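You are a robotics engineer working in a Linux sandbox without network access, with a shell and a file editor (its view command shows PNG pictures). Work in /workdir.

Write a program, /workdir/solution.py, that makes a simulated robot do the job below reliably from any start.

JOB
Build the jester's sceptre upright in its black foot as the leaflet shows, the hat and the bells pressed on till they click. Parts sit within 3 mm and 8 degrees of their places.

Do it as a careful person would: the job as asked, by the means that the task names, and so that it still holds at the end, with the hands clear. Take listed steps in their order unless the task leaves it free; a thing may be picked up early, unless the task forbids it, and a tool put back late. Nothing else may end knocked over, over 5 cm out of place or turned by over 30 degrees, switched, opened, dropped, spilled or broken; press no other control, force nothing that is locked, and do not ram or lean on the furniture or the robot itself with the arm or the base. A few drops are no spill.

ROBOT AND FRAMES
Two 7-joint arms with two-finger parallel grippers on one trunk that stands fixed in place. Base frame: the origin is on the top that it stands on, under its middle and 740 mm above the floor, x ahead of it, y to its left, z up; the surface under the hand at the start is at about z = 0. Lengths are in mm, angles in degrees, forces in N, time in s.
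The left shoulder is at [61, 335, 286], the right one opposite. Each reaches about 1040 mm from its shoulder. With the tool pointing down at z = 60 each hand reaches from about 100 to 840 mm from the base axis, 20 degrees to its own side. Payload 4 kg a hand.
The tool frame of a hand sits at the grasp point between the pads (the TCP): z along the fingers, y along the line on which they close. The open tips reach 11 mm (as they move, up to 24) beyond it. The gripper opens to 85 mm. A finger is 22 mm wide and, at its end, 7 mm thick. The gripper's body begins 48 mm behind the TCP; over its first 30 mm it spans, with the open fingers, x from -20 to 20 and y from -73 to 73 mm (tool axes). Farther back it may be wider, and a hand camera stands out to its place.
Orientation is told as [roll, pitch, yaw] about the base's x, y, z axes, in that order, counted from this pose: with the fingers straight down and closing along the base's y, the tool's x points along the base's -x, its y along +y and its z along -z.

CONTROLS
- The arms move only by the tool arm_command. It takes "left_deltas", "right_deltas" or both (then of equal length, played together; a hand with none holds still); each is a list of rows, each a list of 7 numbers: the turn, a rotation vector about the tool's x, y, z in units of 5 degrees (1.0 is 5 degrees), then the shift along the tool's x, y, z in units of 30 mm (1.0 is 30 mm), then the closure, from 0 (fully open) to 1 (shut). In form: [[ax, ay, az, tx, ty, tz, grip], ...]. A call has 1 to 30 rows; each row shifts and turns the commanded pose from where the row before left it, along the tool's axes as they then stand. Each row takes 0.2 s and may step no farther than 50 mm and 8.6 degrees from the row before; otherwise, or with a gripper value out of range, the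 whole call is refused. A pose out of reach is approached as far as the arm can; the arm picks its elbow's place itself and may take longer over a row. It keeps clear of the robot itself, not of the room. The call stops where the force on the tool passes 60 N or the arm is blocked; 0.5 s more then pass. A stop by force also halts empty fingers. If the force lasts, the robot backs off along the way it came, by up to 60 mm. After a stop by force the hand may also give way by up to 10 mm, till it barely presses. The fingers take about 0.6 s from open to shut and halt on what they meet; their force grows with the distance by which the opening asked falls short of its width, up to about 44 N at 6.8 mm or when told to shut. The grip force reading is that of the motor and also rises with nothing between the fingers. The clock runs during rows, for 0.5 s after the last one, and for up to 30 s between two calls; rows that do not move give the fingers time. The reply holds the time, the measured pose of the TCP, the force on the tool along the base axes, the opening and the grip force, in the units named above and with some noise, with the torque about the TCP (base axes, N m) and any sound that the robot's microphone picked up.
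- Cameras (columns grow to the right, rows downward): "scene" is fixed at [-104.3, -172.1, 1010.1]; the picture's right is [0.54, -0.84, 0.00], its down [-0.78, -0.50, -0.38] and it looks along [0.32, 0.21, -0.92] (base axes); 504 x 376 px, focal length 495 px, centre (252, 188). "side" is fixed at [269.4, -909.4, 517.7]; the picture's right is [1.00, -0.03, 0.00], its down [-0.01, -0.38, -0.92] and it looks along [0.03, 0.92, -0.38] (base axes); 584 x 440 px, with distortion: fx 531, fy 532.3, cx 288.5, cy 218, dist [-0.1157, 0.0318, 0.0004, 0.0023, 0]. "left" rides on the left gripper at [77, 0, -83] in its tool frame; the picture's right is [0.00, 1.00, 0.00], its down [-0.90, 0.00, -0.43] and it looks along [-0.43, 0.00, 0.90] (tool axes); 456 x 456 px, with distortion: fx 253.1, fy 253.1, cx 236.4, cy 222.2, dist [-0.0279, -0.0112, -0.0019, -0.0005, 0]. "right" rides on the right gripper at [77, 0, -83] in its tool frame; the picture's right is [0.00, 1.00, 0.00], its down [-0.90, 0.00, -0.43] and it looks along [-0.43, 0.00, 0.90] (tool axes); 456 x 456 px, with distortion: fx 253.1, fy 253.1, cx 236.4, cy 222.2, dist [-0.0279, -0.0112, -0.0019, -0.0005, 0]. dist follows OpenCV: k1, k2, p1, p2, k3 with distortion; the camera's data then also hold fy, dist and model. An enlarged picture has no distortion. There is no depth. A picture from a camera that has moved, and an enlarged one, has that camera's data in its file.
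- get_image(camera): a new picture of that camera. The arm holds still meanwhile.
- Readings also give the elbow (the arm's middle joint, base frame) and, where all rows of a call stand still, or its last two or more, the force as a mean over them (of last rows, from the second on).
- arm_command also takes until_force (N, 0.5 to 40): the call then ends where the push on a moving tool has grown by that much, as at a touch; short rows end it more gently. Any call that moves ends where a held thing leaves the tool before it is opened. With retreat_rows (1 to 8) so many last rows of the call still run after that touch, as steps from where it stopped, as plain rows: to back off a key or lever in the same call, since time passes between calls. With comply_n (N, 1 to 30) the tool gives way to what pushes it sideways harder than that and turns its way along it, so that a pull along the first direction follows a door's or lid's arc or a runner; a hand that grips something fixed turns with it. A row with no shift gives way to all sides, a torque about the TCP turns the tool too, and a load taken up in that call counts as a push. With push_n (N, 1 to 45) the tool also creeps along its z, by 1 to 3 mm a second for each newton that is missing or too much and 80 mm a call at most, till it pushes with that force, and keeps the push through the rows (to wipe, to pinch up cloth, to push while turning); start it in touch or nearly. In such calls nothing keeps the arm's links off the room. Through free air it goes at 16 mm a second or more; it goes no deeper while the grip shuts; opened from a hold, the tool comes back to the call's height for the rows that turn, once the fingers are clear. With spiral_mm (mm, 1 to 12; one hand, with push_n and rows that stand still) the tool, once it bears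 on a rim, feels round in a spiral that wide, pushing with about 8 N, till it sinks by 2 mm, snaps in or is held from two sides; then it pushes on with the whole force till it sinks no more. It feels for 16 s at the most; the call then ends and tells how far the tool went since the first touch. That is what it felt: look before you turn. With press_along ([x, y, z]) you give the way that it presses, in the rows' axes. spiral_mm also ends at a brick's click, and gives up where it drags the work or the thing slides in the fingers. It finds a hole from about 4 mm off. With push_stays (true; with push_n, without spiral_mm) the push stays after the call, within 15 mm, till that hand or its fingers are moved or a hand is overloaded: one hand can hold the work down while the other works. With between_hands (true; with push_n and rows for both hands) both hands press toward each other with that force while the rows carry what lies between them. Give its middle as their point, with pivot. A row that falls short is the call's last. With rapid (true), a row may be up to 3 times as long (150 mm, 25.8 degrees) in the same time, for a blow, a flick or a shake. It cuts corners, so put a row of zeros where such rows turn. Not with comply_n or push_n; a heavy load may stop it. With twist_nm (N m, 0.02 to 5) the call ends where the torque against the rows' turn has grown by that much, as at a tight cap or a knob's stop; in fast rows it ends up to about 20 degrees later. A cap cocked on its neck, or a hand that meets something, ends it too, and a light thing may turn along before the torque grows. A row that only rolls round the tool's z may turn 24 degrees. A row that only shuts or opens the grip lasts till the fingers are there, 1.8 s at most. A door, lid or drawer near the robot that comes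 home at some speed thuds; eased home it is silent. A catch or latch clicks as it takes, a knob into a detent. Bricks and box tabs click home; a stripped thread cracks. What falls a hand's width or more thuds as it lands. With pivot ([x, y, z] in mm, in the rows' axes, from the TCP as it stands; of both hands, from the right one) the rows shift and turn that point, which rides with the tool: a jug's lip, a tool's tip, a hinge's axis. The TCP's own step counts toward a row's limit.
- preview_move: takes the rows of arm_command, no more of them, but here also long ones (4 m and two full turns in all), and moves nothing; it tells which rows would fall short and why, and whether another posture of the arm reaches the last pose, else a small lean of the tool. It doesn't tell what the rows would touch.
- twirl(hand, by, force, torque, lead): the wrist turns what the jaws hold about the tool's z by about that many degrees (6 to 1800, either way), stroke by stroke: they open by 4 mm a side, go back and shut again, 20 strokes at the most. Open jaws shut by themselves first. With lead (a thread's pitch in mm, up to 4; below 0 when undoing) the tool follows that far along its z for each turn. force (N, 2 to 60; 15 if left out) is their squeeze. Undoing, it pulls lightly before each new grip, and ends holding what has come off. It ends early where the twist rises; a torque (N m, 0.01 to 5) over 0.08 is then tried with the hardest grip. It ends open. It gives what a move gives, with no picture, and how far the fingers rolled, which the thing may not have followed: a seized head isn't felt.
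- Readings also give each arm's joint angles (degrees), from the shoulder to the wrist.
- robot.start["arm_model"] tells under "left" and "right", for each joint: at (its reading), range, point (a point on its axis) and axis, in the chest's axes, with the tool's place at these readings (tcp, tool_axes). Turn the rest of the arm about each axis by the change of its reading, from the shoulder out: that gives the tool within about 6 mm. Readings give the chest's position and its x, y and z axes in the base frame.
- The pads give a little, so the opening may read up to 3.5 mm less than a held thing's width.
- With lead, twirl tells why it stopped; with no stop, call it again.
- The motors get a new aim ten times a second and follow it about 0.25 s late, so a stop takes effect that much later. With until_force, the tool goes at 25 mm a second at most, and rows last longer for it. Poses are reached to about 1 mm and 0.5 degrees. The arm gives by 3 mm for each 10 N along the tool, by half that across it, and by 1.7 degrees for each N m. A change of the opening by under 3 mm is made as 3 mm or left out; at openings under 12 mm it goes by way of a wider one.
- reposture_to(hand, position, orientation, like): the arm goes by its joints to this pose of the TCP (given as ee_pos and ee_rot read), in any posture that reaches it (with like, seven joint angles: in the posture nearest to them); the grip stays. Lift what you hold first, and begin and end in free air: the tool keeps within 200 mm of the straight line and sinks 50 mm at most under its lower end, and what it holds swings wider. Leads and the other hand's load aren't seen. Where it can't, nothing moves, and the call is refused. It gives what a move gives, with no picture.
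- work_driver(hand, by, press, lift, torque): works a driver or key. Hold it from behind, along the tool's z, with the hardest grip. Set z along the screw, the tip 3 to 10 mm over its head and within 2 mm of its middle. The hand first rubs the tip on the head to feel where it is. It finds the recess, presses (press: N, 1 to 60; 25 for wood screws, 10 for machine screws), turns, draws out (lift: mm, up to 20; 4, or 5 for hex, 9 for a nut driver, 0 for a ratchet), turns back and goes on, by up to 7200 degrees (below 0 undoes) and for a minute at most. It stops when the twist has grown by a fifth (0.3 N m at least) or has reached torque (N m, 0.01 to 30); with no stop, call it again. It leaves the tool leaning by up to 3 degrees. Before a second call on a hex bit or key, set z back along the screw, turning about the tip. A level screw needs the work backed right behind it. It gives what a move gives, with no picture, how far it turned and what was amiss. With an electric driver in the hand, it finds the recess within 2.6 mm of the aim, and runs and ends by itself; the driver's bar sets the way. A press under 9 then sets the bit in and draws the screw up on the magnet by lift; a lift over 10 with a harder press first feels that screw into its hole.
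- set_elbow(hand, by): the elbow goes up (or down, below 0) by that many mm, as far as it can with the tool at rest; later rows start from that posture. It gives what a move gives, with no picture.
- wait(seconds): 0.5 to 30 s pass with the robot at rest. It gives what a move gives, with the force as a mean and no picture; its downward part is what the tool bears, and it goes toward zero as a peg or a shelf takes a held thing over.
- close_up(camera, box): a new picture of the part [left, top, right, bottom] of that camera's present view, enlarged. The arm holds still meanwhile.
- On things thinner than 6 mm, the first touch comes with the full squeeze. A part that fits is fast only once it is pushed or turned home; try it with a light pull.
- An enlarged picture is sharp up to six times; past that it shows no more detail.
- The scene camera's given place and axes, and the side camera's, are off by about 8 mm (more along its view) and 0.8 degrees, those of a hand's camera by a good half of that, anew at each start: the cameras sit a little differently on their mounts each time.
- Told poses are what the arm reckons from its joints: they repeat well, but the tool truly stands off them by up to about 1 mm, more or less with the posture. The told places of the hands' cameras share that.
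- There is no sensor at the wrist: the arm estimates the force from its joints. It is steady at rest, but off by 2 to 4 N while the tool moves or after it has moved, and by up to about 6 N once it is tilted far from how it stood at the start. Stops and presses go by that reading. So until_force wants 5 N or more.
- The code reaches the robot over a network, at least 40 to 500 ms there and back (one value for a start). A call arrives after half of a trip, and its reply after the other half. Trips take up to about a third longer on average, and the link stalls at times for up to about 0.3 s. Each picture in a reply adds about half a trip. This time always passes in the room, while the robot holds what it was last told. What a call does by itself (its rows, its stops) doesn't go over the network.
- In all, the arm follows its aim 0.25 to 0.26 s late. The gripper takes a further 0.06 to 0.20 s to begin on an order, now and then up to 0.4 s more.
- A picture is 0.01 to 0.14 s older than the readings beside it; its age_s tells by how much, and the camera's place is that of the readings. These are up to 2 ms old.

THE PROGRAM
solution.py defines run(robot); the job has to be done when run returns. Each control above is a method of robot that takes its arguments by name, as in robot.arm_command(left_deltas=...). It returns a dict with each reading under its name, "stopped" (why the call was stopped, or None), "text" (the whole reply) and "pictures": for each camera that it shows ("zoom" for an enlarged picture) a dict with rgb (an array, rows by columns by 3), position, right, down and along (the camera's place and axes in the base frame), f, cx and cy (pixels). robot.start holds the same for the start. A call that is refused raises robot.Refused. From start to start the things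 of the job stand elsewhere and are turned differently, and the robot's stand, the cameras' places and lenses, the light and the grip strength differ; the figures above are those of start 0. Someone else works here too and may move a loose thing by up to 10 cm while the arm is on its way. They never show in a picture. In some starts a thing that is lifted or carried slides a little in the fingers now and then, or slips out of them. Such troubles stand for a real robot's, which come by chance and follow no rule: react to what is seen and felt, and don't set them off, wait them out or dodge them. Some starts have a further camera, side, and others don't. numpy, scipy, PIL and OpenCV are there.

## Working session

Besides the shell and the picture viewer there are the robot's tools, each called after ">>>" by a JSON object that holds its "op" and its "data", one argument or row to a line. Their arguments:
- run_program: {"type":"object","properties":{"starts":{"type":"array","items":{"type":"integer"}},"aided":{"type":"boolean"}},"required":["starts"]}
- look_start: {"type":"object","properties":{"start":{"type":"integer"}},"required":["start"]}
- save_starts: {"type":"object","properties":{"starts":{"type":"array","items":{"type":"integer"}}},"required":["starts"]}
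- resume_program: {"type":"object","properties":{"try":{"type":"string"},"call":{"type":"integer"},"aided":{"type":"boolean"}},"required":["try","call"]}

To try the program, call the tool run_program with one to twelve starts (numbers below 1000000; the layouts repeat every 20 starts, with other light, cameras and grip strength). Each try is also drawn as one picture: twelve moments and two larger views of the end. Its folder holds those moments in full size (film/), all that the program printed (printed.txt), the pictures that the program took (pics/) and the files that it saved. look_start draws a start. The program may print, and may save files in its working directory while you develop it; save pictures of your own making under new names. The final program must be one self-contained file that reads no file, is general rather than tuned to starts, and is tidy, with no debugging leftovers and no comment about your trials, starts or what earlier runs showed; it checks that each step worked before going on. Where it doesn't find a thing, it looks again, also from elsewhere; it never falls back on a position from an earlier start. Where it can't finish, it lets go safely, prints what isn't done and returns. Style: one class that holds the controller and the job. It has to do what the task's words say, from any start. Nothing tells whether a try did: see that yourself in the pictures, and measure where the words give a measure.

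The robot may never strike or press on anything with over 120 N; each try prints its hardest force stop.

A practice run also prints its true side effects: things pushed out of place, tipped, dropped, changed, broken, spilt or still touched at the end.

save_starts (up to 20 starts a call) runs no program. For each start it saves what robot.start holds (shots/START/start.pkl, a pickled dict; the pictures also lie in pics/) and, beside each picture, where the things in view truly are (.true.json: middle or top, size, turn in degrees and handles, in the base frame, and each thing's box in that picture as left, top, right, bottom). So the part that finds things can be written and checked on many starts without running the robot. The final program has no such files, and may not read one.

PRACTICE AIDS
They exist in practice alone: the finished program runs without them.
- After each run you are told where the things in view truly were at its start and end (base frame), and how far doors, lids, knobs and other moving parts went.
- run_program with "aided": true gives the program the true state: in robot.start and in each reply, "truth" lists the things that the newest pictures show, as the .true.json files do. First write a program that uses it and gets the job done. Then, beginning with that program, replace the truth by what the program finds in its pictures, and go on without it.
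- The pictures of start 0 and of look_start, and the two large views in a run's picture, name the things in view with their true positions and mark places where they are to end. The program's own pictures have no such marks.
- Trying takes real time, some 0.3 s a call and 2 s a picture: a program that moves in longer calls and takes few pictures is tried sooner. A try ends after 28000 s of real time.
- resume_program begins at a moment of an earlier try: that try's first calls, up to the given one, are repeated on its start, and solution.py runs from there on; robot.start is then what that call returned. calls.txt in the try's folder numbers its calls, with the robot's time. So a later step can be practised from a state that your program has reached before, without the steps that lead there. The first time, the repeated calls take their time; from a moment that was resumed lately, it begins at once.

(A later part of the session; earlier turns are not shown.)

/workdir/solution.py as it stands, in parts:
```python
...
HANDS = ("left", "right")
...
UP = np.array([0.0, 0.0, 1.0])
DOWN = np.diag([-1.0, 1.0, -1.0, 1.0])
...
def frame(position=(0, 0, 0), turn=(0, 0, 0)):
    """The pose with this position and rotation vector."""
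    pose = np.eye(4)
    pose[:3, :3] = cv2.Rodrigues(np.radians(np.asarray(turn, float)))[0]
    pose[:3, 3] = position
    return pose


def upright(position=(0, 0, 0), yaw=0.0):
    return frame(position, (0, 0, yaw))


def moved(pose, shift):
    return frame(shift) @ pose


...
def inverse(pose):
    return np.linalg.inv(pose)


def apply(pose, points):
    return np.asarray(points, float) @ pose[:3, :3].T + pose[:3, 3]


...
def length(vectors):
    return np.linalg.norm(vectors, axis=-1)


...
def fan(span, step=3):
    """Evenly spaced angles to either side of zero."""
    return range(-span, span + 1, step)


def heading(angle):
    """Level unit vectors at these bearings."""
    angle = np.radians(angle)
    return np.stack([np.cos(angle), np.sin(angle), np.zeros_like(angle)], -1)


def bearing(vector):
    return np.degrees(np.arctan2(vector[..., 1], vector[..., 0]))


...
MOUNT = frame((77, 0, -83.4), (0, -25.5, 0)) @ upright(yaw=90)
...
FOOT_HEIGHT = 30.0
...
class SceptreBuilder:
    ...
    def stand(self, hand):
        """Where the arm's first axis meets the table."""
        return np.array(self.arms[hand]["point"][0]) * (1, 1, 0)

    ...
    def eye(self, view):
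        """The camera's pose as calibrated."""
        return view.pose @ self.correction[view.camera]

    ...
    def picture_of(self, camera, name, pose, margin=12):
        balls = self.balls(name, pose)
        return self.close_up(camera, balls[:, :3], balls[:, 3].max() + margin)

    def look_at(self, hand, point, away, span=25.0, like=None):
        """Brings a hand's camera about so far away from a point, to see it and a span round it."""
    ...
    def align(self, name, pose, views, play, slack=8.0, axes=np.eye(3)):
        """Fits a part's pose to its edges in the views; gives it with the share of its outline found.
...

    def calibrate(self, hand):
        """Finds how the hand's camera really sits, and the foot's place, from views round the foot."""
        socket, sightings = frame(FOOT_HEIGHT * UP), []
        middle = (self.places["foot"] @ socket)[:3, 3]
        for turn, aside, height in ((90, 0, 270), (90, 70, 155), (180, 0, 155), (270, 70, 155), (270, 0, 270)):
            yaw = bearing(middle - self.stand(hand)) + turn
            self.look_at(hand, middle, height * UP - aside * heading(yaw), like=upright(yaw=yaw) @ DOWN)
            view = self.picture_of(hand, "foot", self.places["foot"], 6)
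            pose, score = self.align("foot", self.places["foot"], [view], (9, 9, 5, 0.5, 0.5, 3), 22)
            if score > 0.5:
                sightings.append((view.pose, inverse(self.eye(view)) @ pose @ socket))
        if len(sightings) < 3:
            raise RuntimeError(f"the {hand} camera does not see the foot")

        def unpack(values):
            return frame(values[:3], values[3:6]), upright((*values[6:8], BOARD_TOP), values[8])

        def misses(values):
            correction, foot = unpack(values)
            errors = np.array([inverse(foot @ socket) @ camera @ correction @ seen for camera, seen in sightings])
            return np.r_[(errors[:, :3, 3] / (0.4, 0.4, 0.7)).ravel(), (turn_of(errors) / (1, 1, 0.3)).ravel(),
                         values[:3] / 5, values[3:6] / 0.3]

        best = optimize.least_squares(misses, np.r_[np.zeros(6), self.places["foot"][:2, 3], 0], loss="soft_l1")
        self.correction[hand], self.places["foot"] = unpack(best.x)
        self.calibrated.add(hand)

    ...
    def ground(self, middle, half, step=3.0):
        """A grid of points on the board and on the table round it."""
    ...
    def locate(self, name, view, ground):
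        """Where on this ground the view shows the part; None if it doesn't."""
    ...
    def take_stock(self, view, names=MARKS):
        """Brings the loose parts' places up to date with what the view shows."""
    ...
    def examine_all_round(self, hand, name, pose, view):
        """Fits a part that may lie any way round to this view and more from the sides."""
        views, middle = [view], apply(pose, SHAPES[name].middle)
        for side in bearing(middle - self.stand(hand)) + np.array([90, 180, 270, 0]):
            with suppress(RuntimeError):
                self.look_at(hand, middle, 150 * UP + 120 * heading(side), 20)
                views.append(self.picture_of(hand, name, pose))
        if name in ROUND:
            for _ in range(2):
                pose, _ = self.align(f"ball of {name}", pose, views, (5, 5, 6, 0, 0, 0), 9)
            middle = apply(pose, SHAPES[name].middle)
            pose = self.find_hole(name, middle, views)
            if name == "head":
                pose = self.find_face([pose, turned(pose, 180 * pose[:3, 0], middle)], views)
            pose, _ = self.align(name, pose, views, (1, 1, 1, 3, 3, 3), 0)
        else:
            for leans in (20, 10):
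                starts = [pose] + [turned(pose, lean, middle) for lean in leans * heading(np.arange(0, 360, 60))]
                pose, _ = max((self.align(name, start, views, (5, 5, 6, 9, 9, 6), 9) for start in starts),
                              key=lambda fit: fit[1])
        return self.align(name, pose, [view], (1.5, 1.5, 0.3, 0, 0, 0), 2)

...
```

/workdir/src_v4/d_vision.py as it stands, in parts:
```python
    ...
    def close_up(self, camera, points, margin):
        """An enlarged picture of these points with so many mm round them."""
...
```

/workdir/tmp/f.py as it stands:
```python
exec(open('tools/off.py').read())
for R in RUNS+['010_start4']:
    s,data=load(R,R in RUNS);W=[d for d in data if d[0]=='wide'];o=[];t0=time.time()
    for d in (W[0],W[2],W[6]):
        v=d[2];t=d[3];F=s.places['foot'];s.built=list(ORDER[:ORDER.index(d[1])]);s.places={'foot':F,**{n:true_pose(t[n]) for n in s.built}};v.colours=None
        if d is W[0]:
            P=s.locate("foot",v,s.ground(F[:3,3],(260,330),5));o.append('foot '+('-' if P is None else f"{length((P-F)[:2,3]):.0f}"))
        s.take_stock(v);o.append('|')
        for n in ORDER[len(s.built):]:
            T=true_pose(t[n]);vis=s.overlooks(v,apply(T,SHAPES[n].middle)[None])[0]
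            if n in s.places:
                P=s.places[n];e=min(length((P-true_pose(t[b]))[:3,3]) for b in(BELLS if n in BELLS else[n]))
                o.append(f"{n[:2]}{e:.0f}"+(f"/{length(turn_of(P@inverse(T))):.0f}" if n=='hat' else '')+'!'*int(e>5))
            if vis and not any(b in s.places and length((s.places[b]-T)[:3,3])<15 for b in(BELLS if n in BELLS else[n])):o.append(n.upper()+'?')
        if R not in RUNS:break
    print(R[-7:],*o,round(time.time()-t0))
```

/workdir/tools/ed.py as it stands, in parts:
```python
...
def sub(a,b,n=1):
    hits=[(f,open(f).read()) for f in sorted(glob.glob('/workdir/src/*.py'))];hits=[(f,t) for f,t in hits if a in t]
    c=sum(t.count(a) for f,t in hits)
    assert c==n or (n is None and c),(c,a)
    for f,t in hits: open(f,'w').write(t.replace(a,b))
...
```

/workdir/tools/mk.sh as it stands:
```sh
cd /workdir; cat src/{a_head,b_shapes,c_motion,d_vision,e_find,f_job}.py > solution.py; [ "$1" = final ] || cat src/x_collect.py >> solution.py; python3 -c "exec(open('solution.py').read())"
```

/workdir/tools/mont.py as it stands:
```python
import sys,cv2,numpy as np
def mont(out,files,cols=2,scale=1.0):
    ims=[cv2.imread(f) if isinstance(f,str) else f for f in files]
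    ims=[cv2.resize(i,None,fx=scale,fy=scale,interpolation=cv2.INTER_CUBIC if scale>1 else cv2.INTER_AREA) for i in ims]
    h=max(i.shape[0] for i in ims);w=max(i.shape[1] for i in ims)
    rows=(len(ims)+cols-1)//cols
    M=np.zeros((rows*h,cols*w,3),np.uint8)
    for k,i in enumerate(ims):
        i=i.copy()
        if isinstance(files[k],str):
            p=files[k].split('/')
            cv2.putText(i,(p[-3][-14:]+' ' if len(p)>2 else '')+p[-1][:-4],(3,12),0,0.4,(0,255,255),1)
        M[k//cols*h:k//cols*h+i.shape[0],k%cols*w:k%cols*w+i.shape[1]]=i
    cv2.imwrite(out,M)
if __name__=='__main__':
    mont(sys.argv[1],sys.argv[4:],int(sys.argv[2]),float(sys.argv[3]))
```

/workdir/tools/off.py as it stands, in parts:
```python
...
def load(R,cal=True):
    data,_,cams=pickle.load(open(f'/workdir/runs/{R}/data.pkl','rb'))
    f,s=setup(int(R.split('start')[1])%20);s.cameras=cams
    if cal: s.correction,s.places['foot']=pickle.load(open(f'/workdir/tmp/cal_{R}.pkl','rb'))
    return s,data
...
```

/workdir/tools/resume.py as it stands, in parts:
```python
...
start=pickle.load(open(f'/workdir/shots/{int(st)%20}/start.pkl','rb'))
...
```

```bash
cd /workdir; export OMP_NUM_THREADS=1 OPENBLAS_NUM_THREADS=1; cat tools/ed.py
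cat > tmp/e.py <<'EOF'
exec(open('/workdir/tools/ed.py').read())
sub('''    def calibrate(self, hand):
        """Finds how the hand's camera really sits, and the foot's place, from views round the foot."""
        socket, sightings = frame(FOOT_HEIGHT * UP), []
        middle = (self.places["foot"] @ socket)[:3, 3]
        for turn, aside, height in ((90, 0, 270), (90, 70, 155), (180, 0, 155), (270, 70, 155), (270, 0, 270)):
            yaw = bearing(middle - self.stand(hand)) + turn
            self.look_at(hand, middle, height * UP - aside * heading(yaw), like=upright(yaw=yaw) @ DOWN)
            view = self.picture_of(hand, "foot", self.places["foot"], 6)
            pose, score = self.align("foot", self.places["foot"], [view], (9, 9, 5, 0.5, 0.5, 3), 22)
            if score > 0.5:
                sightings.append((view.pose, inverse(self.eye(view)) @ pose @ socket))
''','''    def align_from(self, name, starts, *fit):
        """The best of the fits begun at each of these poses."""
        return max((self.align(name, start, *fit) for start in starts), key=lambda found: found[1])

    def align_foot(self, view):
        """Fits the foot to the picture of a camera that may sit well off its told place, most along its view."""
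        starts = [moved(self.places["foot"], depth * view.pose[:3, 2]) for depth in fan(28, 7)]
        pose, _ = self.align_from("foot", starts, [view], (9, 9, 5, 0.5, 0.5, 3), 30)
        return self.align("foot", pose, [view], (9, 9, 5, 0, 0, 3), 0)

    def calibrate(self, hand):
        """Finds how the hand's camera really sits, and the foot's place, from five views round the foot."""
        socket, sightings = frame(FOOT_HEIGHT * UP), []
        middle = (self.places["foot"] @ socket)[:3, 3]
        for turn, aside, height in ((90, 0, 270), (90, 70, 155), (180, 0, 155), (270, 70, 155), (270, 0, 270),
                                    (225, 40, 215), (180, 0, 270), (135, 40, 215)):
            yaw = bearing(middle - self.stand(hand)) + turn
            self.look_at(hand, middle, height * UP - aside * heading(yaw), like=upright(yaw=yaw) @ DOWN)
            view = self.picture_of(hand, "foot", self.places["foot"])
            pose, score = self.align_foot(view)
            if score > 0.5:
                sightings.append((view.pose, inverse(self.eye(view)) @ pose @ socket))
            if len(sightings) == 5:
                break
''')
sub('''                pose, _ = max((self.align(name, start, views, (5, 5, 6, 9, 9, 6), 9) for start in starts),
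                              key=lambda fit: fit[1])
''','''                pose, _ = self.align_from(name, starts, views, (5, 5, 6, 9, 9, 6), 9)
''')
EOF
python3 tmp/e.py
for f in d_vision f_job; do sed -i '1i\\' src/$f.py; done
bash tools/mk.sh final; grep -n -B2 "# ----" solution.py | head -60
cat > tmp/c2.py <<'EOF'
exec(open('/workdir/tools/off.py').read())
import time
rng=np.random.default_rng(int(sys.argv[1]))
for p in sorted(glob.glob('runs/022_*/data.pkl'))[int(sys.argv[1])::2]:
    R=p.split('/')[1];s,data=load(R,False);cor=data[-1][5]
    cal=[d for d in data if d[0]=='calibrate' or (d[0]=='park' and d[2].lens[0]==0 and 'stick' in d[4] and len(d[4])==3)]
    first=[d for d in data if len(d[4])>5][0];foot=first[4]['foot'];stick=first[4]['stick']
    for err in ((0,0,0),(8,-8,28),(-8,8,-28)):
        C=frame(err,rng.normal(0,.3,3));out=[]
        s.correction={h:np.eye(4) for h in HANDS}
        def V(d):
            v=SimpleNamespace(**vars(d[2]));v.pose=v.pose@cor[v.camera]@inverse(C);v.tool=v.pose@inverse(MOUNT);return v
        s.places={};s.board=None
        F=s.locate('foot',V(data[0]),s.ground(np.array([280,-60,11.]),(260,330),5))
        if F is None: print(R,err,'FOOT NOT FOUND');continue
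        s.places['foot']=F;s.board=apply(F,(45,0,-11));s.take_stock(V(data[1]),['stick'])
        t=time.time()
        for d in data[2:12]:
            v=V(d);P,sc=s.align_foot(v);W=v.pose@C@inverse(v.pose)@P
            out.append(f'{sc:.2f}/{length(apply(W,30*UP)-apply(foot,30*UP)):.1f}')
        print(R[-3:],err,'foot',(F-foot)[:2,3].round(),'stick',(s.places['stick']-stick)[:2,3].round() if 'stick' in s.places else None,*out,round(time.time()-t))
EOF
(python3 tmp/c2.py 0 > tmp/o0.txt 2>&1 &  python3 tmp/c2.py 1 > tmp/o1.txt 2>&1; wait); cat tmp/o0.txt tmp/o1.txt
```

```text
import re,glob
def sub(a,b,n=1):
    hits=[(f,open(f).read()) for f in sorted(glob.glob('/workdir/src/*.py'))];hits=[(f,t) for f,t in hits if a in t]
    c=sum(t.count(a) for f,t in hits)
    assert c==n or (n is None and c),(c,a)
    for f,t in hits: open(f,'w').write(t.replace(a,b))
def method(name,new):
    "replace a whole method of the class"
    for f in sorted(glob.glob('/workdir/src/[b-f]*.py')):
        t=open(f).read();m=re.search(r'^    def %s\(.*?(?=^\n*(    def |    @|    # ----|def )|\Z)'%name,t,re.S|re.M)
        if m: open(f,'w').write(t[:m.start()]+new.strip('\n')+'\n'+t[m.end():]);return
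    raise KeyError(name)
339-        self.dice = np.random.default_rng(0)
340-
341:    # ---- Readings and plain moves ----
--
412-        return self.held is not None and self.held.hand == hand
413-
414:    # ---- What the arms can reach and what they would touch ----
--
565-        return best
566-
567:    # ---- Moves through free air ----
--
671-            self.aim[hand] = self.tool(hand)
672-
673:    # ---- Pictures ----
--
751-        self.travel(hand, self.easiest(hand, poses, costs))
752-
753:    # ---- Fitting a part's outline to pictures ----
--
890-        self.calibrated.add(hand)
891-
892:    # ---- Finding the parts by their colours ----
--
1005-        raise RuntimeError("not found: " + ", ".join(name for name in wanted if name not in self.places))
1006-
1007:    # ---- Measuring a loose part ----
--
1086-        return score > 0.35
1087-
1088:    # ---- Choosing how to hold a part ----
--
1184-        return [(turn, 60 * (turn != 0)) for turn in range(0, 360, 45 if name in RUFFS else 360)]
1185-
1186:    # ---- Taking a part ----
--
1249-        held.grasp = inverse(view.tool) @ pose
1250-
1251:    # ---- Putting it on ----
--
1412-        self.slide(hand, start, 5)
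1413-
1414:    # ---- The job ----
100 (0, 0, 0) foot [-1. -0.] stick [0. 0.] 0.99/1.1 0.95/1.2 0.96/1.3 0.96/1.1 0.98/1.0 0.97/0.1 0.91/0.2 0.88/0.1 0.91/0.2 0.99/0.2 17
100 (8, -8, 28) foot [-8.  2.] stick [ 8. -9.] 0.99/1.1 0.95/1.2 0.96/1.3 0.95/1.1 0.98/1.0 0.97/0.1 0.91/0.1 0.88/0.1 0.91/0.2 0.99/0.2 14
100 (-8, 8, -28) foot [ 8. -3.] stick [-6.  9.] 0.99/1.1 0.95/1.2 0.96/1.3 0.96/1.1 0.98/1.1 0.97/0.1 0.91/0.2 0.87/0.1 0.91/0.3 0.99/0.2 19
102 (0, 0, 0) foot [2. 2.] stick [2. 1.] 0.98/0.7 0.92/0.9 0.93/1.0 0.95/0.9 0.97/0.9 0.94/0.3 0.87/0.2 0.86/0.3 0.90/0.2 0.96/0.2 16
102 (8, -8, 28) foot [-4.  9.] stick [-2.  0.] 0.98/0.7 0.92/0.9 0.93/1.0 0.94/0.9 0.97/0.9 0.94/0.3 0.87/0.2 0.86/0.3 0.90/0.2 0.96/0.1 15
102 (-8, 8, -28) foot [ 8. -5.] stick [5. 2.] 0.98/0.7 0.93/0.9 0.94/1.0 0.96/0.9 0.97/0.9 0.94/0.3 0.88/0.2 0.86/0.3 0.90/0.2 0.96/0.2 19
104 (0, 0, 0) foot [ 2. -2.] stick [ 1. -2.] 0.97/1.7 0.95/1.4 0.98/1.4 0.96/1.2 0.97/2.1 0.98/0.3 0.89/0.3 0.98/0.5 0.95/0.3 0.98/0.3 14
104 (8, -8, 28) foot [-3.  2.] stick [ 11. -10.] 0.97/1.6 0.95/1.4 0.98/1.4 0.91/1.2 0.97/2.2 0.98/0.3 0.89/0.2 0.98/0.5 0.95/0.3 0.98/0.3 13
104 (-8, 8, -28) foot [10. -3.] stick [-6. 10.] 0.97/1.7 0.95/1.4 0.98/1.4 0.96/1.2 0.97/2.2 0.98/0.3 0.89/0.3 0.98/0.5 0.95/0.3 0.98/0.2 16
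106 (0, 0, 0) foot [2. 1.] stick [2. 1.] 0.99/1.3 0.91/1.8 0.99/1.8 0.95/1.7 0.96/1.4 0.92/0.2 0.85/0.2 0.86/0.2 0.91/0.2 0.97/0.2 13
106 (8, -8, 28) foot [-9. 12.] stick [-1. -3.] 0.99/1.3 0.90/1.8 0.99/1.8 0.95/1.7 0.96/1.4 0.92/0.2 0.85/0.2 0.86/0.2 0.91/0.2 0.96/0.2 11
106 (-8, 8, -28) foot [ 10. -10.] stick [2. 3.] 0.99/1.3 0.91/1.7 0.99/1.8 0.97/1.7 0.96/1.4 0.92/0.2 0.85/0.2 0.84/0.2 0.91/0.2 0.96/0.2 17
108 (0, 0, 0) foot [0. 2.] stick [1. 1.] 0.98/0.6 0.92/0.7 0.97/0.8 0.95/0.7 0.96/0.5 0.96/0.3 0.85/0.2 0.92/0.4 0.93/0.4 0.97/0.3 14
108 (8, -8, 28) foot [-12.   6.] stick [-0. -6.] 0.98/0.6 0.92/0.8 0.97/0.8 0.93/0.7 0.96/0.6 0.96/0.3 0.85/0.3 0.92/0.4 0.93/0.4 0.96/0.3 13
108 (-8, 8, -28) foot [  8. -11.] stick [1. 3.] 0.98/0.6 0.92/0.8 0.97/0.8 0.94/0.7 0.96/0.6 0.96/0.3 0.86/0.3 0.92/0.5 0.93/0.4 0.97/0.3 15
110 (0, 0, 0) foot [-1. -4.] stick [-1. -1.] 0.99/1.2 0.90/1.1 0.92/1.3 0.92/1.4 0.95/1.1 0.99/0.2 0.86/0.1 0.93/0.3 0.93/0.2 0.98/0.2 14
110 (8, -8, 28) foot [-3. -9.] stick [  9. -12.] 0.99/1.3 0.91/1.1 0.92/1.3 0.92/1.3 0.95/1.0 0.99/0.3 0.86/0.1 0.93/0.3 0.92/0.3 0.97/0.2 10
110 (-8, 8, -28) foot [2. 6.] stick [-8. 10.] 0.99/1.2 0.91/1.2 0.91/1.3 0.92/1.3 0.95/1.0 0.99/0.3 0.86/0.1 0.93/0.3 0.92/0.2 0.98/0.2 16
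101 (0, 0, 0) foot [ 1. -2.] stick [ 0. -1.] 0.94/1.2 0.87/1.6 0.93/0.9 0.95/1.2 0.93/1.4 0.98/0.5 0.93/0.3 0.82/0.4 0.89/0.2 0.99/0.3 20
101 (8, -8, 28) foot [-1. -5.] stick [  6. -11.] 0.94/1.3 0.87/1.6 0.93/0.9 0.94/1.2 0.92/1.4 0.98/0.5 0.93/0.3 0.82/0.4 0.89/0.2 0.99/0.3 13
101 (-8, 8, -28) foot [-3.  1.] stick [-8. 10.] 0.94/1.3 0.87/1.6 0.93/0.9 0.94/1.2 0.93/1.4 0.98/0.5 0.93/0.3 0.83/0.4 0.89/0.2 0.99/0.3 19
103 (0, 0, 0) foot [-1. -0.] stick [-0.  1.] 1.00/1.3 0.94/1.2 0.96/1.5 0.93/1.5 0.99/1.1 0.96/0.1 0.89/0.4 0.85/0.2 0.94/0.2 0.98/0.3 19
103 (8, -8, 28) foot [-5. 11.] stick [-2. -2.] 1.00/1.2 0.94/1.2 0.96/1.5 0.92/1.5 0.99/1.2 0.96/0.1 0.90/0.3 0.86/0.2 0.95/0.2 0.98/0.3 16
103 (-8, 8, -28) foot [  6. -11.] stick [2. 2.] 1.00/1.3 0.94/1.2 0.96/1.5 0.93/1.5 0.98/1.2 0.96/0.1 0.89/0.4 0.85/0.2 0.94/0.2 0.98/0.3 20
105 (0, 0, 0) foot [-2.  0.] stick [-1.  1.] 0.98/1.2 0.90/1.0 0.92/0.9 0.91/1.1 0.98/1.2 0.99/0.1 0.96/0.1 0.87/0.2 0.93/0.2 0.98/0.4 14
105 (8, -8, 28) foot [  1. -11.] stick [  6. -12.] 0.98/1.3 0.90/1.0 0.92/1.0 0.92/1.1 0.98/1.1 0.99/0.1 0.96/0.2 0.87/0.2 0.93/0.2 0.98/0.4 11
105 (-8, 8, -28) foot [-8. 11.] stick [-8. 15.] 0.98/1.2 0.90/0.9 0.92/0.9 0.90/1.1 0.98/1.2 0.99/0.2 0.96/0.1 0.88/0.3 0.93/0.2 0.98/0.3 14
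107 (0, 0, 0) foot [-1.  1.] stick [-1.  1.] 0.99/2.9 0.90/2.8 0.98/2.9 0.96/2.8 0.97/3.0 0.98/0.2 0.89/0.4 0.90/0.3 0.96/0.5 0.98/0.3 13
107 (8, -8, 28) foot [-17.   2.] stick [-3. -7.] 0.99/3.0 0.90/2.8 0.98/3.0 0.93/2.7 0.97/2.9 0.98/0.2 0.84/0.2 0.90/0.3 0.96/0.5 0.99/0.4 13
107 (-8, 8, -28) foot [11. -9.] stick [-1.  2.] 0.99/2.9 0.91/2.8 0.98/3.0 0.94/2.8 0.97/3.0 0.98/0.3 0.88/0.3 0.88/0.3 0.96/0.5 0.99/0.5 16
109 (0, 0, 0) foot [-2.  3.] stick [0. 2.] 0.97/0.8 0.91/0.9 0.85/1.0 0.91/1.3 0.97/0.6 0.99/0.3 0.93/0.2 0.89/0.1 0.89/0.3 0.99/0.4 14
109 (8, -8, 28) foot [ 2. -0.] stick [ 8. -8.] 0.97/0.8 0.92/0.9 0.85/1.0 0.91/1.3 0.96/0.6 0.99/0.3 0.93/0.2 0.89/0.1 0.89/0.3 0.99/0.4 13
109 (-8, 8, -28) foot [-2.  4.] stick [-5. 10.] 0.97/0.8 0.91/0.9 0.85/1.0 0.91/1.3 0.97/0.7 0.99/0.3 0.93/0.2 0.89/0.1 0.89/0.3 0.99/0.4 16
111 (0, 0, 0) foot [0. 1.] stick [-0. -0.] 0.96/0.4 0.91/1.0 0.95/0.6 0.94/0.6 0.96/0.5 0.97/0.3 0.90/0.3 0.94/0.4 0.91/0.2 0.98/0.3 13
111 (8, -8, 28) foot [-1. -4.] stick [  8. -12.] 0.96/0.4 0.92/1.0 0.94/0.6 0.94/0.6 0.96/0.5 0.97/0.4 0.90/0.3 0.94/0.4 0.91/0.3 0.98/0.3 12
111 (-8, 8, -28) foot [1. 2.] stick [-9.  9.] 0.96/0.4 0.91/1.0 0.95/0.5 0.93/0.6 0.96/0.4 0.97/0.3 0.90/0.3 0.95/0.4 0.91/0.2 0.97/0.3 16
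```

```bash
cd /workdir; bash tools/mk.sh final; python3 tools/lint.py; rm -rf src_v5; cp -r src src_v5; for s in 100 110; do echo == $s; grep -n "green bead" runs/022_start$s/log.txt | head -16 | cut -c1-150; done
```

```text
undefined attrs set() unused {'__init__', 'build'}
unused globals set()
mount undefined {'trouble'} unused set()
persist undefined {'trouble'} unused set()
== 100
22:  survey #55 right ('stick', 'green bead', 'yellow bead', '
31:    locate green bead 13 (196.2,64.7,11.0 y0.0 t0.0) 
55: add #93 green bead
56:  examine #94 right green bead (196.2,64.7,37.2 y120.0 t180.0)
57:    fit green bead 24 (195.7,64.6,11.0 y0.0 t0.0) 1.00 
58:    fit green bead 25 (196.0,64.4,11.0 y0.0 t0.0) 0.98 
59:  grip #105 green bead  right 0 0 [ 417.   71.   37.    0.    0. -120.]
60:FAIL add #115 the fingers missed the green bead
62: add #115 green bead
63:  examine #115 right green bead (195.7,64.6,37.2 y120.0 t180.0)
64:  survey #120 right ['green bead']
65:    locate green bead 27 (263.0,58.9,11.0 y0.0 t0.0) 
66:  examine #124 right green bead (263.0,58.9,37.2 y105.0 t180.0)
67:    fit green bead 29 (262.7,58.6,11.0 y-0.0 t0.0) 1.00 
68:    fit green bead 30 (262.5,58.5,11.0 y0.0 t0.0) 0.96 
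69:  grip #133 green bead  right 21 0 [ 438.   62.   37.    0.    0. -105.]
== 110
22:  survey #53 right ('stick', 'green bead', 'yellow bead', '
30:    locate green bead 13 (185.9,-15.2,11.0 y-0.0 t0.0) 
55: add #99 green bead
56:  examine #100 right green bead (185.9,-15.2,37.2 y165.0 t180.0)
57:    fit green bead 24 (187.3,-14.7,11.0 y0.0 t0.0) 1.00 
58:    fit green bead 25 (187.4,-15.2,11.0 y-0.0 t0.0) 0.95 
59:  grip #109 green bead  right 0 0 [340.  68.  37.   0.   0. -90.]
60:FAIL add #113 the fingers missed the green bead
62: add #113 green bead
63:  examine #113 right green bead (187.3,-14.7,37.2 y90.0 t180.0)
64:    locate green bead 26 (172.2,43.1,11.0 y0.0 t0.0) 
65:  examine #117 right green bead (172.2,43.1,37.2 y165.0 t180.0)
66:    fit green bead 28 (172.2,43.0,11.1 y-0.0 t0.0) 1.00 
67:    fit green bead 29 (172.0,42.8,11.1 y-0.0 t0.0) 0.92 
68:  grip #125 green bead  right 0 0 [ 389.   73.   37.    0.    0. -150.]
69:    fit green bead 30 (172.1,42.6,71.4 y0.0 t0.3) 0.99 
```

>>> {"op": "run_program", "data": {
  "starts": [118]
}}

```text
start 118: the program ran to its end; ended at 1049 s after 567 calls; force stops 0; side effects: none; picture: runs/025_start118/film.png
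truly, at the start (base frame, mm): striped stick middle [418.0, -385.0, 117.0], turned -90.0 degrees; green bead middle [338.0, -292.0, 19.0], turned -66.0 degrees; yellow bead middle [312.0, 19.0, 19.0], turned 125.0 degrees; red bead middle [263.0, 5.0, 19.0], turned 24.0 degrees; large lilac ruff middle [408.0, -60.0, 23.0], turned -90.0 degrees; small pink ruff middle [398.0, 30.0, 23.0], turned -90.0 degrees; jester head middle [272.0, -270.0, 30.0], turned -81.0 degrees; jester hat middle [334.0, -378.0, 23.0], turned 112.0 degrees; gold bell middle [433.0, -283.0, 19.0], turned 74.0 degrees; gold bell middle [377.0, -115.0, 19.0], turned -41.0 degrees; gold bell middle [259.0, -371.0, 19.0], turned -171.0 degrees; teal painting t-shirt middle [570.0, -664.0, 36.0], its own corners (two of the hem, then the upper outer ends) [[649.0, -660.0, 5.0], [577.0, -668.0, 5.0], [521.0, -566.0, 5.0], [625.0, -741.0, 5.0]], the middle of its top edge [486.0, -641.0, 9.0], 20% lying open; shirt basket middle [573.0, -655.0, 45.0], turned 90.0 degrees; folded teal t-shirt middle [313.0, -705.0, 31.0], turned -89.0 degrees; folded teal t-shirt middle [323.0, -701.0, 10.0], turned -91.0 degrees; sceptre leaflet middle [621.0, -233.0, 133.0], turned -89.0 degrees
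truly, at the end (base frame, mm): striped stick middle [298.0, -170.0, 123.0], turned -90.0 degrees; green bead middle [298.0, -170.0, 119.0], turned -64.0 degrees; yellow bead middle [298.0, -169.0, 134.0], turned 125.0 degrees; red bead middle [298.0, -169.0, 150.0], turned 17.0 degrees; large lilac ruff middle [299.0, -170.0, 162.0], turned -90.0 degrees; small pink ruff middle [298.0, -170.0, 169.0], turned -90.0 degrees; jester head middle [298.0, -169.0, 191.0], turned -91.0 degrees; jester hat middle [298.0, -170.0, 237.0], turned -90.0 degrees; gold bell middle [298.0, -170.0, 264.0], turned 74.0 degrees; gold bell middle [298.0, -210.0, 259.0], turned -26.0 degrees; gold bell middle [298.0, -130.0, 259.0], turned 129.0 degrees; folded teal t-shirt middle [313.0, -705.0, 31.0], turned -89.0 degrees; folded teal t-shirt middle [323.0, -701.0, 10.0], turned -91.0 degrees; teal painting t-shirt middle [570.0, -664.0, 36.0], its own corners (two of the hem, then the upper outer ends) [[649.0, -660.0, 5.0], [577.0, -668.0, 5.0], [521.0, -566.0, 5.0], [625.0, -741.0, 5.0]], the middle of its top edge [486.0, -641.0, 9.0], 20% lying open; shirt basket middle [573.0, -655.0, 45.0], turned 90.0 degrees; red tape gun middle [187.0, -936.0, 29.0], turned 10.0 degrees
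Trouble: the fingers touched something beside the hat
The sceptre is built.
```

View /workdir/runs/025_start118/film.png

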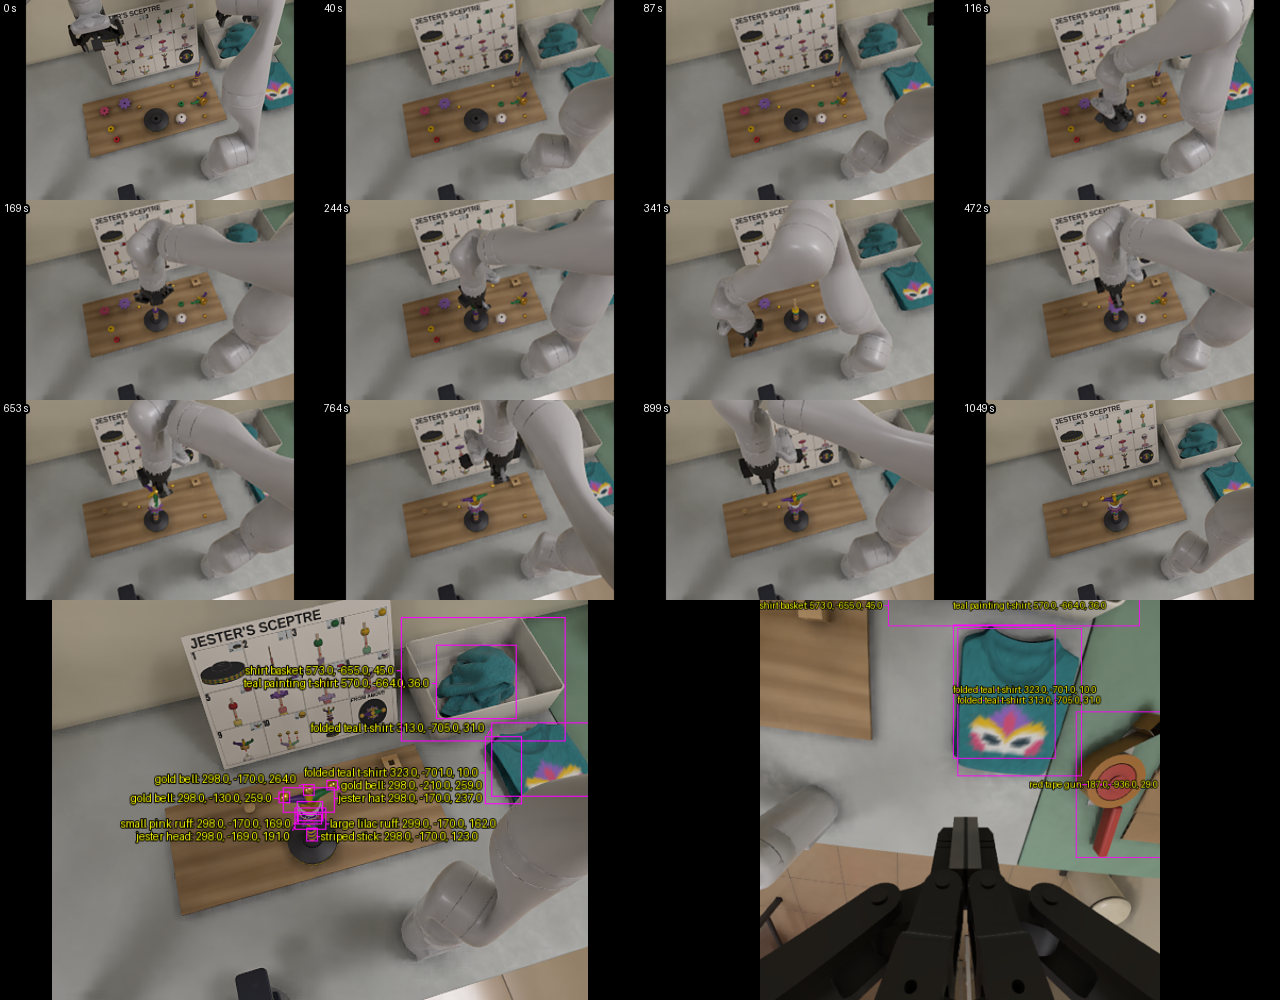

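```bash
cd /workdir; ls runs/025_start118/pics/*.png | xargs -n1 basename | tr '\n' ' '; sed -n 1,5p runs/025_start118/calls.txt
```

```text
000_left.png 000_right.png 000_scene.png 000_side.png 014_right.png 018_zoom.png 027_zoom.png 031_zoom.png 035_zoom.png 040_zoom.png 045_zoom.png 055_zoom.png 058_zoom.png 062_zoom.png 066_zoom.png 069_zoom.png 073_zoom.png 077_zoom.png 082_right.png 083_zoom.png 086_zoom.png 091_zoom.png 095_zoom.png 098_zoom.png 100_zoom.png 111_zoom.png 114_zoom.png 121_right.png 122_zoom.png 125_zoom.png 135_zoom.png 139_zoom.png 142_zoom.png 144_zoom.png 155_zoom.png 158_zoom.png 163_right.png 164_zoom.png 167_zoom.png 170_right.png 174_right.png 175_zoom.png 179_zoom.png 185_zoom.png 188_zoom.png 191_zoom.png 193_zoom.png 199_zoom.png 202_zoom.png 207_right.png 208_zoom.png 211_zoom.png 217_zoom.png 221_zoom.png 224_zoom.png 226_zoom.png 236_zoom.png 239_zoom.png 244_right.png 245_zoom.png 248_zoom.png 259_zoom.png 262_zoom.png 265_zoom.png 267_zoom.png 272_zoom.png 275_zoom.png 279_right.png 280_zoom.png 285_zoom.png 290_zoom.png 293_zoom.png 296_zoom.png 298_zoom.png 306_zoom.png 309_zoom.png 319_left.png 320_zoom.png 324_zoom.png 334_zoom.png 337_zoom.png 340_zoom.png 343_zoom.png 349_zoom.png 354_zoom.png 362_right.png 363_zoom.png 366_zoom.png 371_right.png 372_zoom.png 376_zoom.png 381_zoom.png 385_zoom.png 390_zoom.png 392_zoom.png 401_zoom.png 407_zoom.png 425_zoom.png 440_zoom.png 457_zoom.png 462_right.png 463_zoom.png 466_zoom.png 471_zoom.png 474_zoom.png 477_zoom.png 479_zoom.png 488_zoom.png 491_zoom.png 506_zoom.png 511_right.png 512_zoom.png 516_zoom.png 520_zoom.png 524_zoom.png 527_zoom.png 529_zoom.png 533_zoom.png 536_zoom.png 553_zoom.png 560_right.png 561_zoom.png 567_zoom.png 577_zoom.png 581_zoom.png 584_zoom.png 586_zoom.png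 596_zoom.png 599_zoom.png 618_zoom.png 1 0.4 s preview_move
2 6.7 s arm_command
3 7.2 s preview_move
4 10.3 s arm_command
5 13.3 s reposture_to
```

```bash
cd /workdir; P=runs/025_start118/pics; python3 tools/mont.py tmp/a.png 4 0.85 $P/362_right.png $P/363_zoom.png $P/366_zoom.png $P/371_right.png $P/372_zoom.png $P/376_zoom.png $P/381_zoom.png $P/390_zoom.png; for n in 366_zoom 376_zoom; do cat $P/$n.json; echo; done; sed -n 330,352p runs/025_start118/calls.txt | tr '\n' ';'
```

```text
{"position": [472.3, -325.8, 90.3], "right": [0.372, -0.9273, -0.0418], "down": [-0.3221, -0.1711, 0.9311], "along": [-0.8705, -0.3329, -0.3623], "f": 500.9, "cx": 233.6, "cy": 269.3, "age_s": 0.077}
{"position": [252.3, -419.3, 186.7], "right": [-0.369, 0.9283, 0.0449], "down": [0.8505, 0.3178, 0.4192], "along": [0.3749, 0.1928, -0.9068], "f": 627.6, "cx": 233.8, "cy": 210.2, "age_s": 0.092}
330 617.6 s arm_command;331 618.1 s close_up;332 622.1 s arm_command;333 623.5 s arm_command;334 626.1 s arm_command;335 629.1 s arm_command;336 629.5 s close_up;337 634.0 s preview_move;338 640.9 s arm_command;339 644.3 s arm_command;340 644.8 s close_up;341 645.6 s preview_move;342 653.1 s arm_command;343 658.5 s arm_command;344 659.0 s close_up;345 664.5 s arm_command;346 665.0 s close_up;347 670.1 s arm_command;348 671.5 s arm_command;349 672.8 s arm_command;350 674.1 s arm_command;351 675.5 s arm_command;352 676.9 s arm_command;
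```

View /workdir/tmp/a.png

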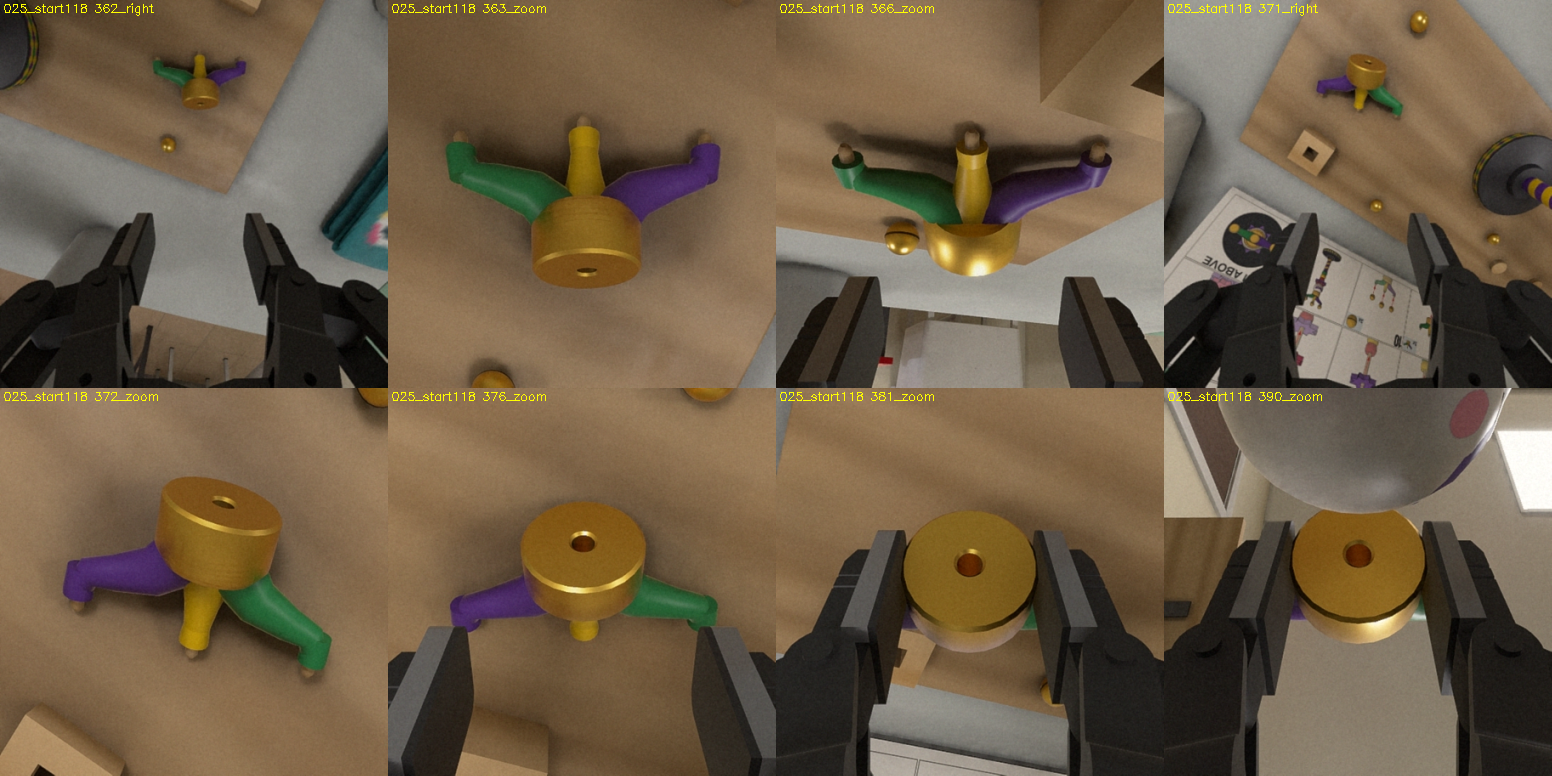

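```bash
cd /workdir; cat tools/resume.py; python3 - <<'EOF'
import glob,os
pics=sorted(os.path.basename(p) for p in glob.glob('runs/025_start118/pics/*.png') if '000_' not in p)
calls=[l.split() for l in open('runs/025_start118/calls.txt')]
pc=[c for c in calls if c[-1] in('close_up','get_image')]
i=int(pc[pics.index('366_zoom.png')][0]);print(len(pics),len(pc),i,calls[i-2:i+5])
EOF
cat > solution.py <<'EOF'
def run(robot):
    print(robot.start["text"])
    print(robot.wait(seconds=1)["text"])
    for c in ("right","side","scene"):
        robot.get_image(camera=c)
    robot.close_up(camera="side", box=[290,240,490,440])
EOF
```

```text
"python3 tools/resume.py 014_35 PICTURE_INDEX < code : dev solution.py that restores the state kept with that picture and runs the code (s = builder)"
import sys,pickle,base64,os,textwrap
os.system('bash /workdir/tools/mk.sh')
n,st=sys.argv[1].split('_');data,_,cams=pickle.load(open(f'/workdir/runs/{n}_start{st}/data.pkl','rb'));d=data[int(sys.argv[2])]
start=pickle.load(open(f'/workdir/shots/{int(st)%20}/start.pkl','rb'))
blob=base64.b64encode(pickle.dumps((start['arm_model'],d[4],d[5],d[2].camera,d[1],d[6])))
open('/workdir/solution.py','a').write(f'''
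def run(robot):
    import base64
    arms,places,corr,hand,held,grasp=pickle.loads(base64.b64decode({blob!r}))
    r=Spy(robot);r.start=dict(r.wait(seconds=.5));r.start['arm_model']=arms;r.start['pictures']={{h:r.get_image(camera=h)['pictures'][h] for h in HANDS}}
    s=Dev(r);s.data=[];s.places=places;s.correction=corr;s.calibrated=set(HANDS);s.at_work=hand;s.board=apply(places['foot'],(45,0,-11));t=time.time()
    s.built=[n for n in ORDER if n in places and n!=held and length((places[n]-places['foot'])[:2,3])<48];s.finished=list(s.built)
    for h in HANDS: s.closure[h]=float(np.clip(1-s.gap(h)/OPEN,0,1))
    if held: s.held=SimpleNamespace(name=held,hand=hand,turn=0,rest=places[held],grasp=grasp);s.closure[hand]=1.
    try:
{textwrap.indent(sys.stdin.read()," "*8)}
    finally:
        pickle.dump((s.data,None,s.cameras),open('data.pkl','wb'));log('real',round(time.time()-t))
''')
126 126 322 [['321', '597.9', 's', 'arm_command'], ['322', '598.3', 's', 'close_up'], ['323', '602.1', 's', 'arm_command'], ['324', '603.9', 's', 'arm_command'], ['325', '605.0', 's', 'preview_move'], ['326', '611.8', 's', 'arm_command'], ['327', '612.2', 's', 'get_image']]
```

>>> {"op": "resume_program", "data": {
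  "try": "025_start118",
  "call": 323
}}

```text
start 118: the program ran to its end; ended at 607 s after 5 calls; force stops 0; side effects: js hat is still touched; picture: runs/026_start118/film.png
truly, at the start (base frame, mm): striped stick middle [418.0, -385.0, 117.0], turned -90.0 degrees; green bead middle [338.0, -292.0, 19.0], turned -66.0 degrees; yellow bead middle [312.0, 19.0, 19.0], turned 125.0 degrees; red bead middle [263.0, 5.0, 19.0], turned 24.0 degrees; large lilac ruff middle [408.0, -60.0, 23.0], turned -90.0 degrees; small pink ruff middle [398.0, 30.0, 23.0], turned -90.0 degrees; jester head middle [272.0, -270.0, 30.0], turned -81.0 degrees; jester hat middle [334.0, -378.0, 23.0], turned 112.0 degrees; gold bell middle [433.0, -283.0, 19.0], turned 74.0 degrees; gold bell middle [377.0, -115.0, 19.0], turned -41.0 degrees; gold bell middle [259.0, -371.0, 19.0], turned -171.0 degrees; teal painting t-shirt middle [570.0, -664.0, 36.0], its own corners (two of the hem, then the upper outer ends) [[649.0, -660.0, 5.0], [577.0, -668.0, 5.0], [521.0, -566.0, 5.0], [625.0, -741.0, 5.0]], the middle of its top edge [486.0, -641.0, 9.0], 20% lying open; shirt basket middle [573.0, -655.0, 45.0], turned 90.0 degrees; folded teal t-shirt middle [313.0, -705.0, 31.0], turned -89.0 degrees; folded teal t-shirt middle [323.0, -701.0, 10.0], turned -91.0 degrees; sceptre leaflet middle [621.0, -233.0, 133.0], turned -89.0 degrees
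truly, at the end (base frame, mm): striped stick middle [298.0, -170.0, 123.0], turned -90.0 degrees; green bead middle [298.0, -170.0, 119.0], turned -64.0 degrees; yellow bead middle [298.0, -170.0, 134.0], turned 125.0 degrees; red bead middle [298.0, -170.0, 150.0], turned 18.0 degrees; large lilac ruff middle [299.0, -171.0, 162.0], turned -90.0 degrees; small pink ruff middle [298.0, -170.0, 169.0], turned -89.0 degrees; jester head middle [298.0, -170.0, 191.0], turned -90.0 degrees; jester hat middle [335.0, -378.0, 23.0], turned 112.0 degrees; gold bell middle [433.0, -283.0, 19.0], turned 74.0 degrees; gold bell middle [377.0, -115.0, 19.0], turned -41.0 degrees; gold bell middle [259.0, -371.0, 19.0], turned -171.0 degrees; sceptre work board middle [343.0, -170.0, 18.0], turned -90.0 degrees; iron foot middle [298.0, -170.0, 26.0], turned -90.0 degrees; sceptre leaflet middle [621.0, -233.0, 133.0], turned -89.0 degrees; folded teal t-shirt middle [323.0, -701.0, 10.0], turned -91.0 degrees; folded teal t-shirt middle [313.0, -705.0, 31.0], turned -89.0 degrees
time_s: 602.1
left_ee_pos: [272.5, 632.8, 355.2]
left_ee_rot: [-0.1, -0.1, -120.1]
left_wrist_force: [-0.9, 1.7, -0.6]
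left_moment: [-0.38, -0.13, 0.01]
left_finger_gap: 55.5
left_gripper_force: 0.1
left_joint angles: [-53.4, 7.9, 2.0, 89.1, -0.2, 83.1, -4.5]
left_elbow: [90.1, 380.0, 703.2]
right_ee_pos: [340.9, -377.4, 51.0]
right_ee_rot: [-3.2, -43.2, -155.9]
right_wrist_force: [2.2, 0.4, 2.5]
right_moment: [-0.18, 0.03, 0.26]
right_finger_gap: 47.7
right_gripper_force: 0.3
right_joint angles: [-3.9, 51.8, -10.1, 99.2, 18.2, 73.6, 5.1]
right_elbow: [389.1, -358.0, 547.0]
right joints allow a turn about the tool's z of: [270.0, -220.0]
chest position: [-0.0, -0.1, 285.9]
chest axes: [[1.0, 0.0, 0.0], [0.0, 1.0, 0.0], [0.0, 0.0, 1.0]]
stopped in row 12 (right hand): the force on the tool changed by as much as was asked; the commanded pose now lies on the row's line, as far along as the tool got
time_s: 604.1
left_ee_pos: [272.5, 632.8, 355.2]
left_ee_rot: [-0.1, -0.1, -120.1]
left_wrist_force: [-0.8, 1.7, -0.7]
left_mean force: [-0.83, 1.76, -0.63]
left_moment: [-0.37, -0.11, 0.01]
left_finger_gap: 55.5
left_gripper_force: 0.1
left_joint angles: [-53.4, 7.9, 2.0, 89.1, -0.2, 83.1, -4.5]
left_elbow: [90.1, 380.0, 703.2]
right_ee_pos: [340.8, -377.3, 51.0]
right_ee_rot: [-3.2, -43.2, -155.9]
right_wrist_force: [2.1, 0.1, 2.1]
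right_mean force: [2.15, 0.13, 2.13]
right_moment: [-0.18, 0.03, 0.25]
right_finger_gap: 47.7
right_gripper_force: 0.2
right_joint angles: [-3.9, 51.8, -10.1, 99.3, 18.2, 73.6, 5.1]
right_elbow: [389.1, -358.0, 547.0]
chest position: [-0.0, -0.1, 285.9]
chest axes: [[1.0, 0.0, 0.0], [0.0, 1.0, 0.0], [0.0, 0.0, 1.0]]
```

```bash
cd /workdir; bash tools/mk.sh final; ls runs/026_start118/pics/*.png; python3 tools/mont.py tmp/a.png 2 1.4 $(ls runs/026_start118/pics/*right.png | tail -1) $(ls runs/026_start118/pics/*zoom.png | tail -1)
```

```text
runs/026_start118/pics/370_right.png
runs/026_start118/pics/371_side.png
runs/026_start118/pics/372_scene.png
runs/026_start118/pics/373_zoom.png
```

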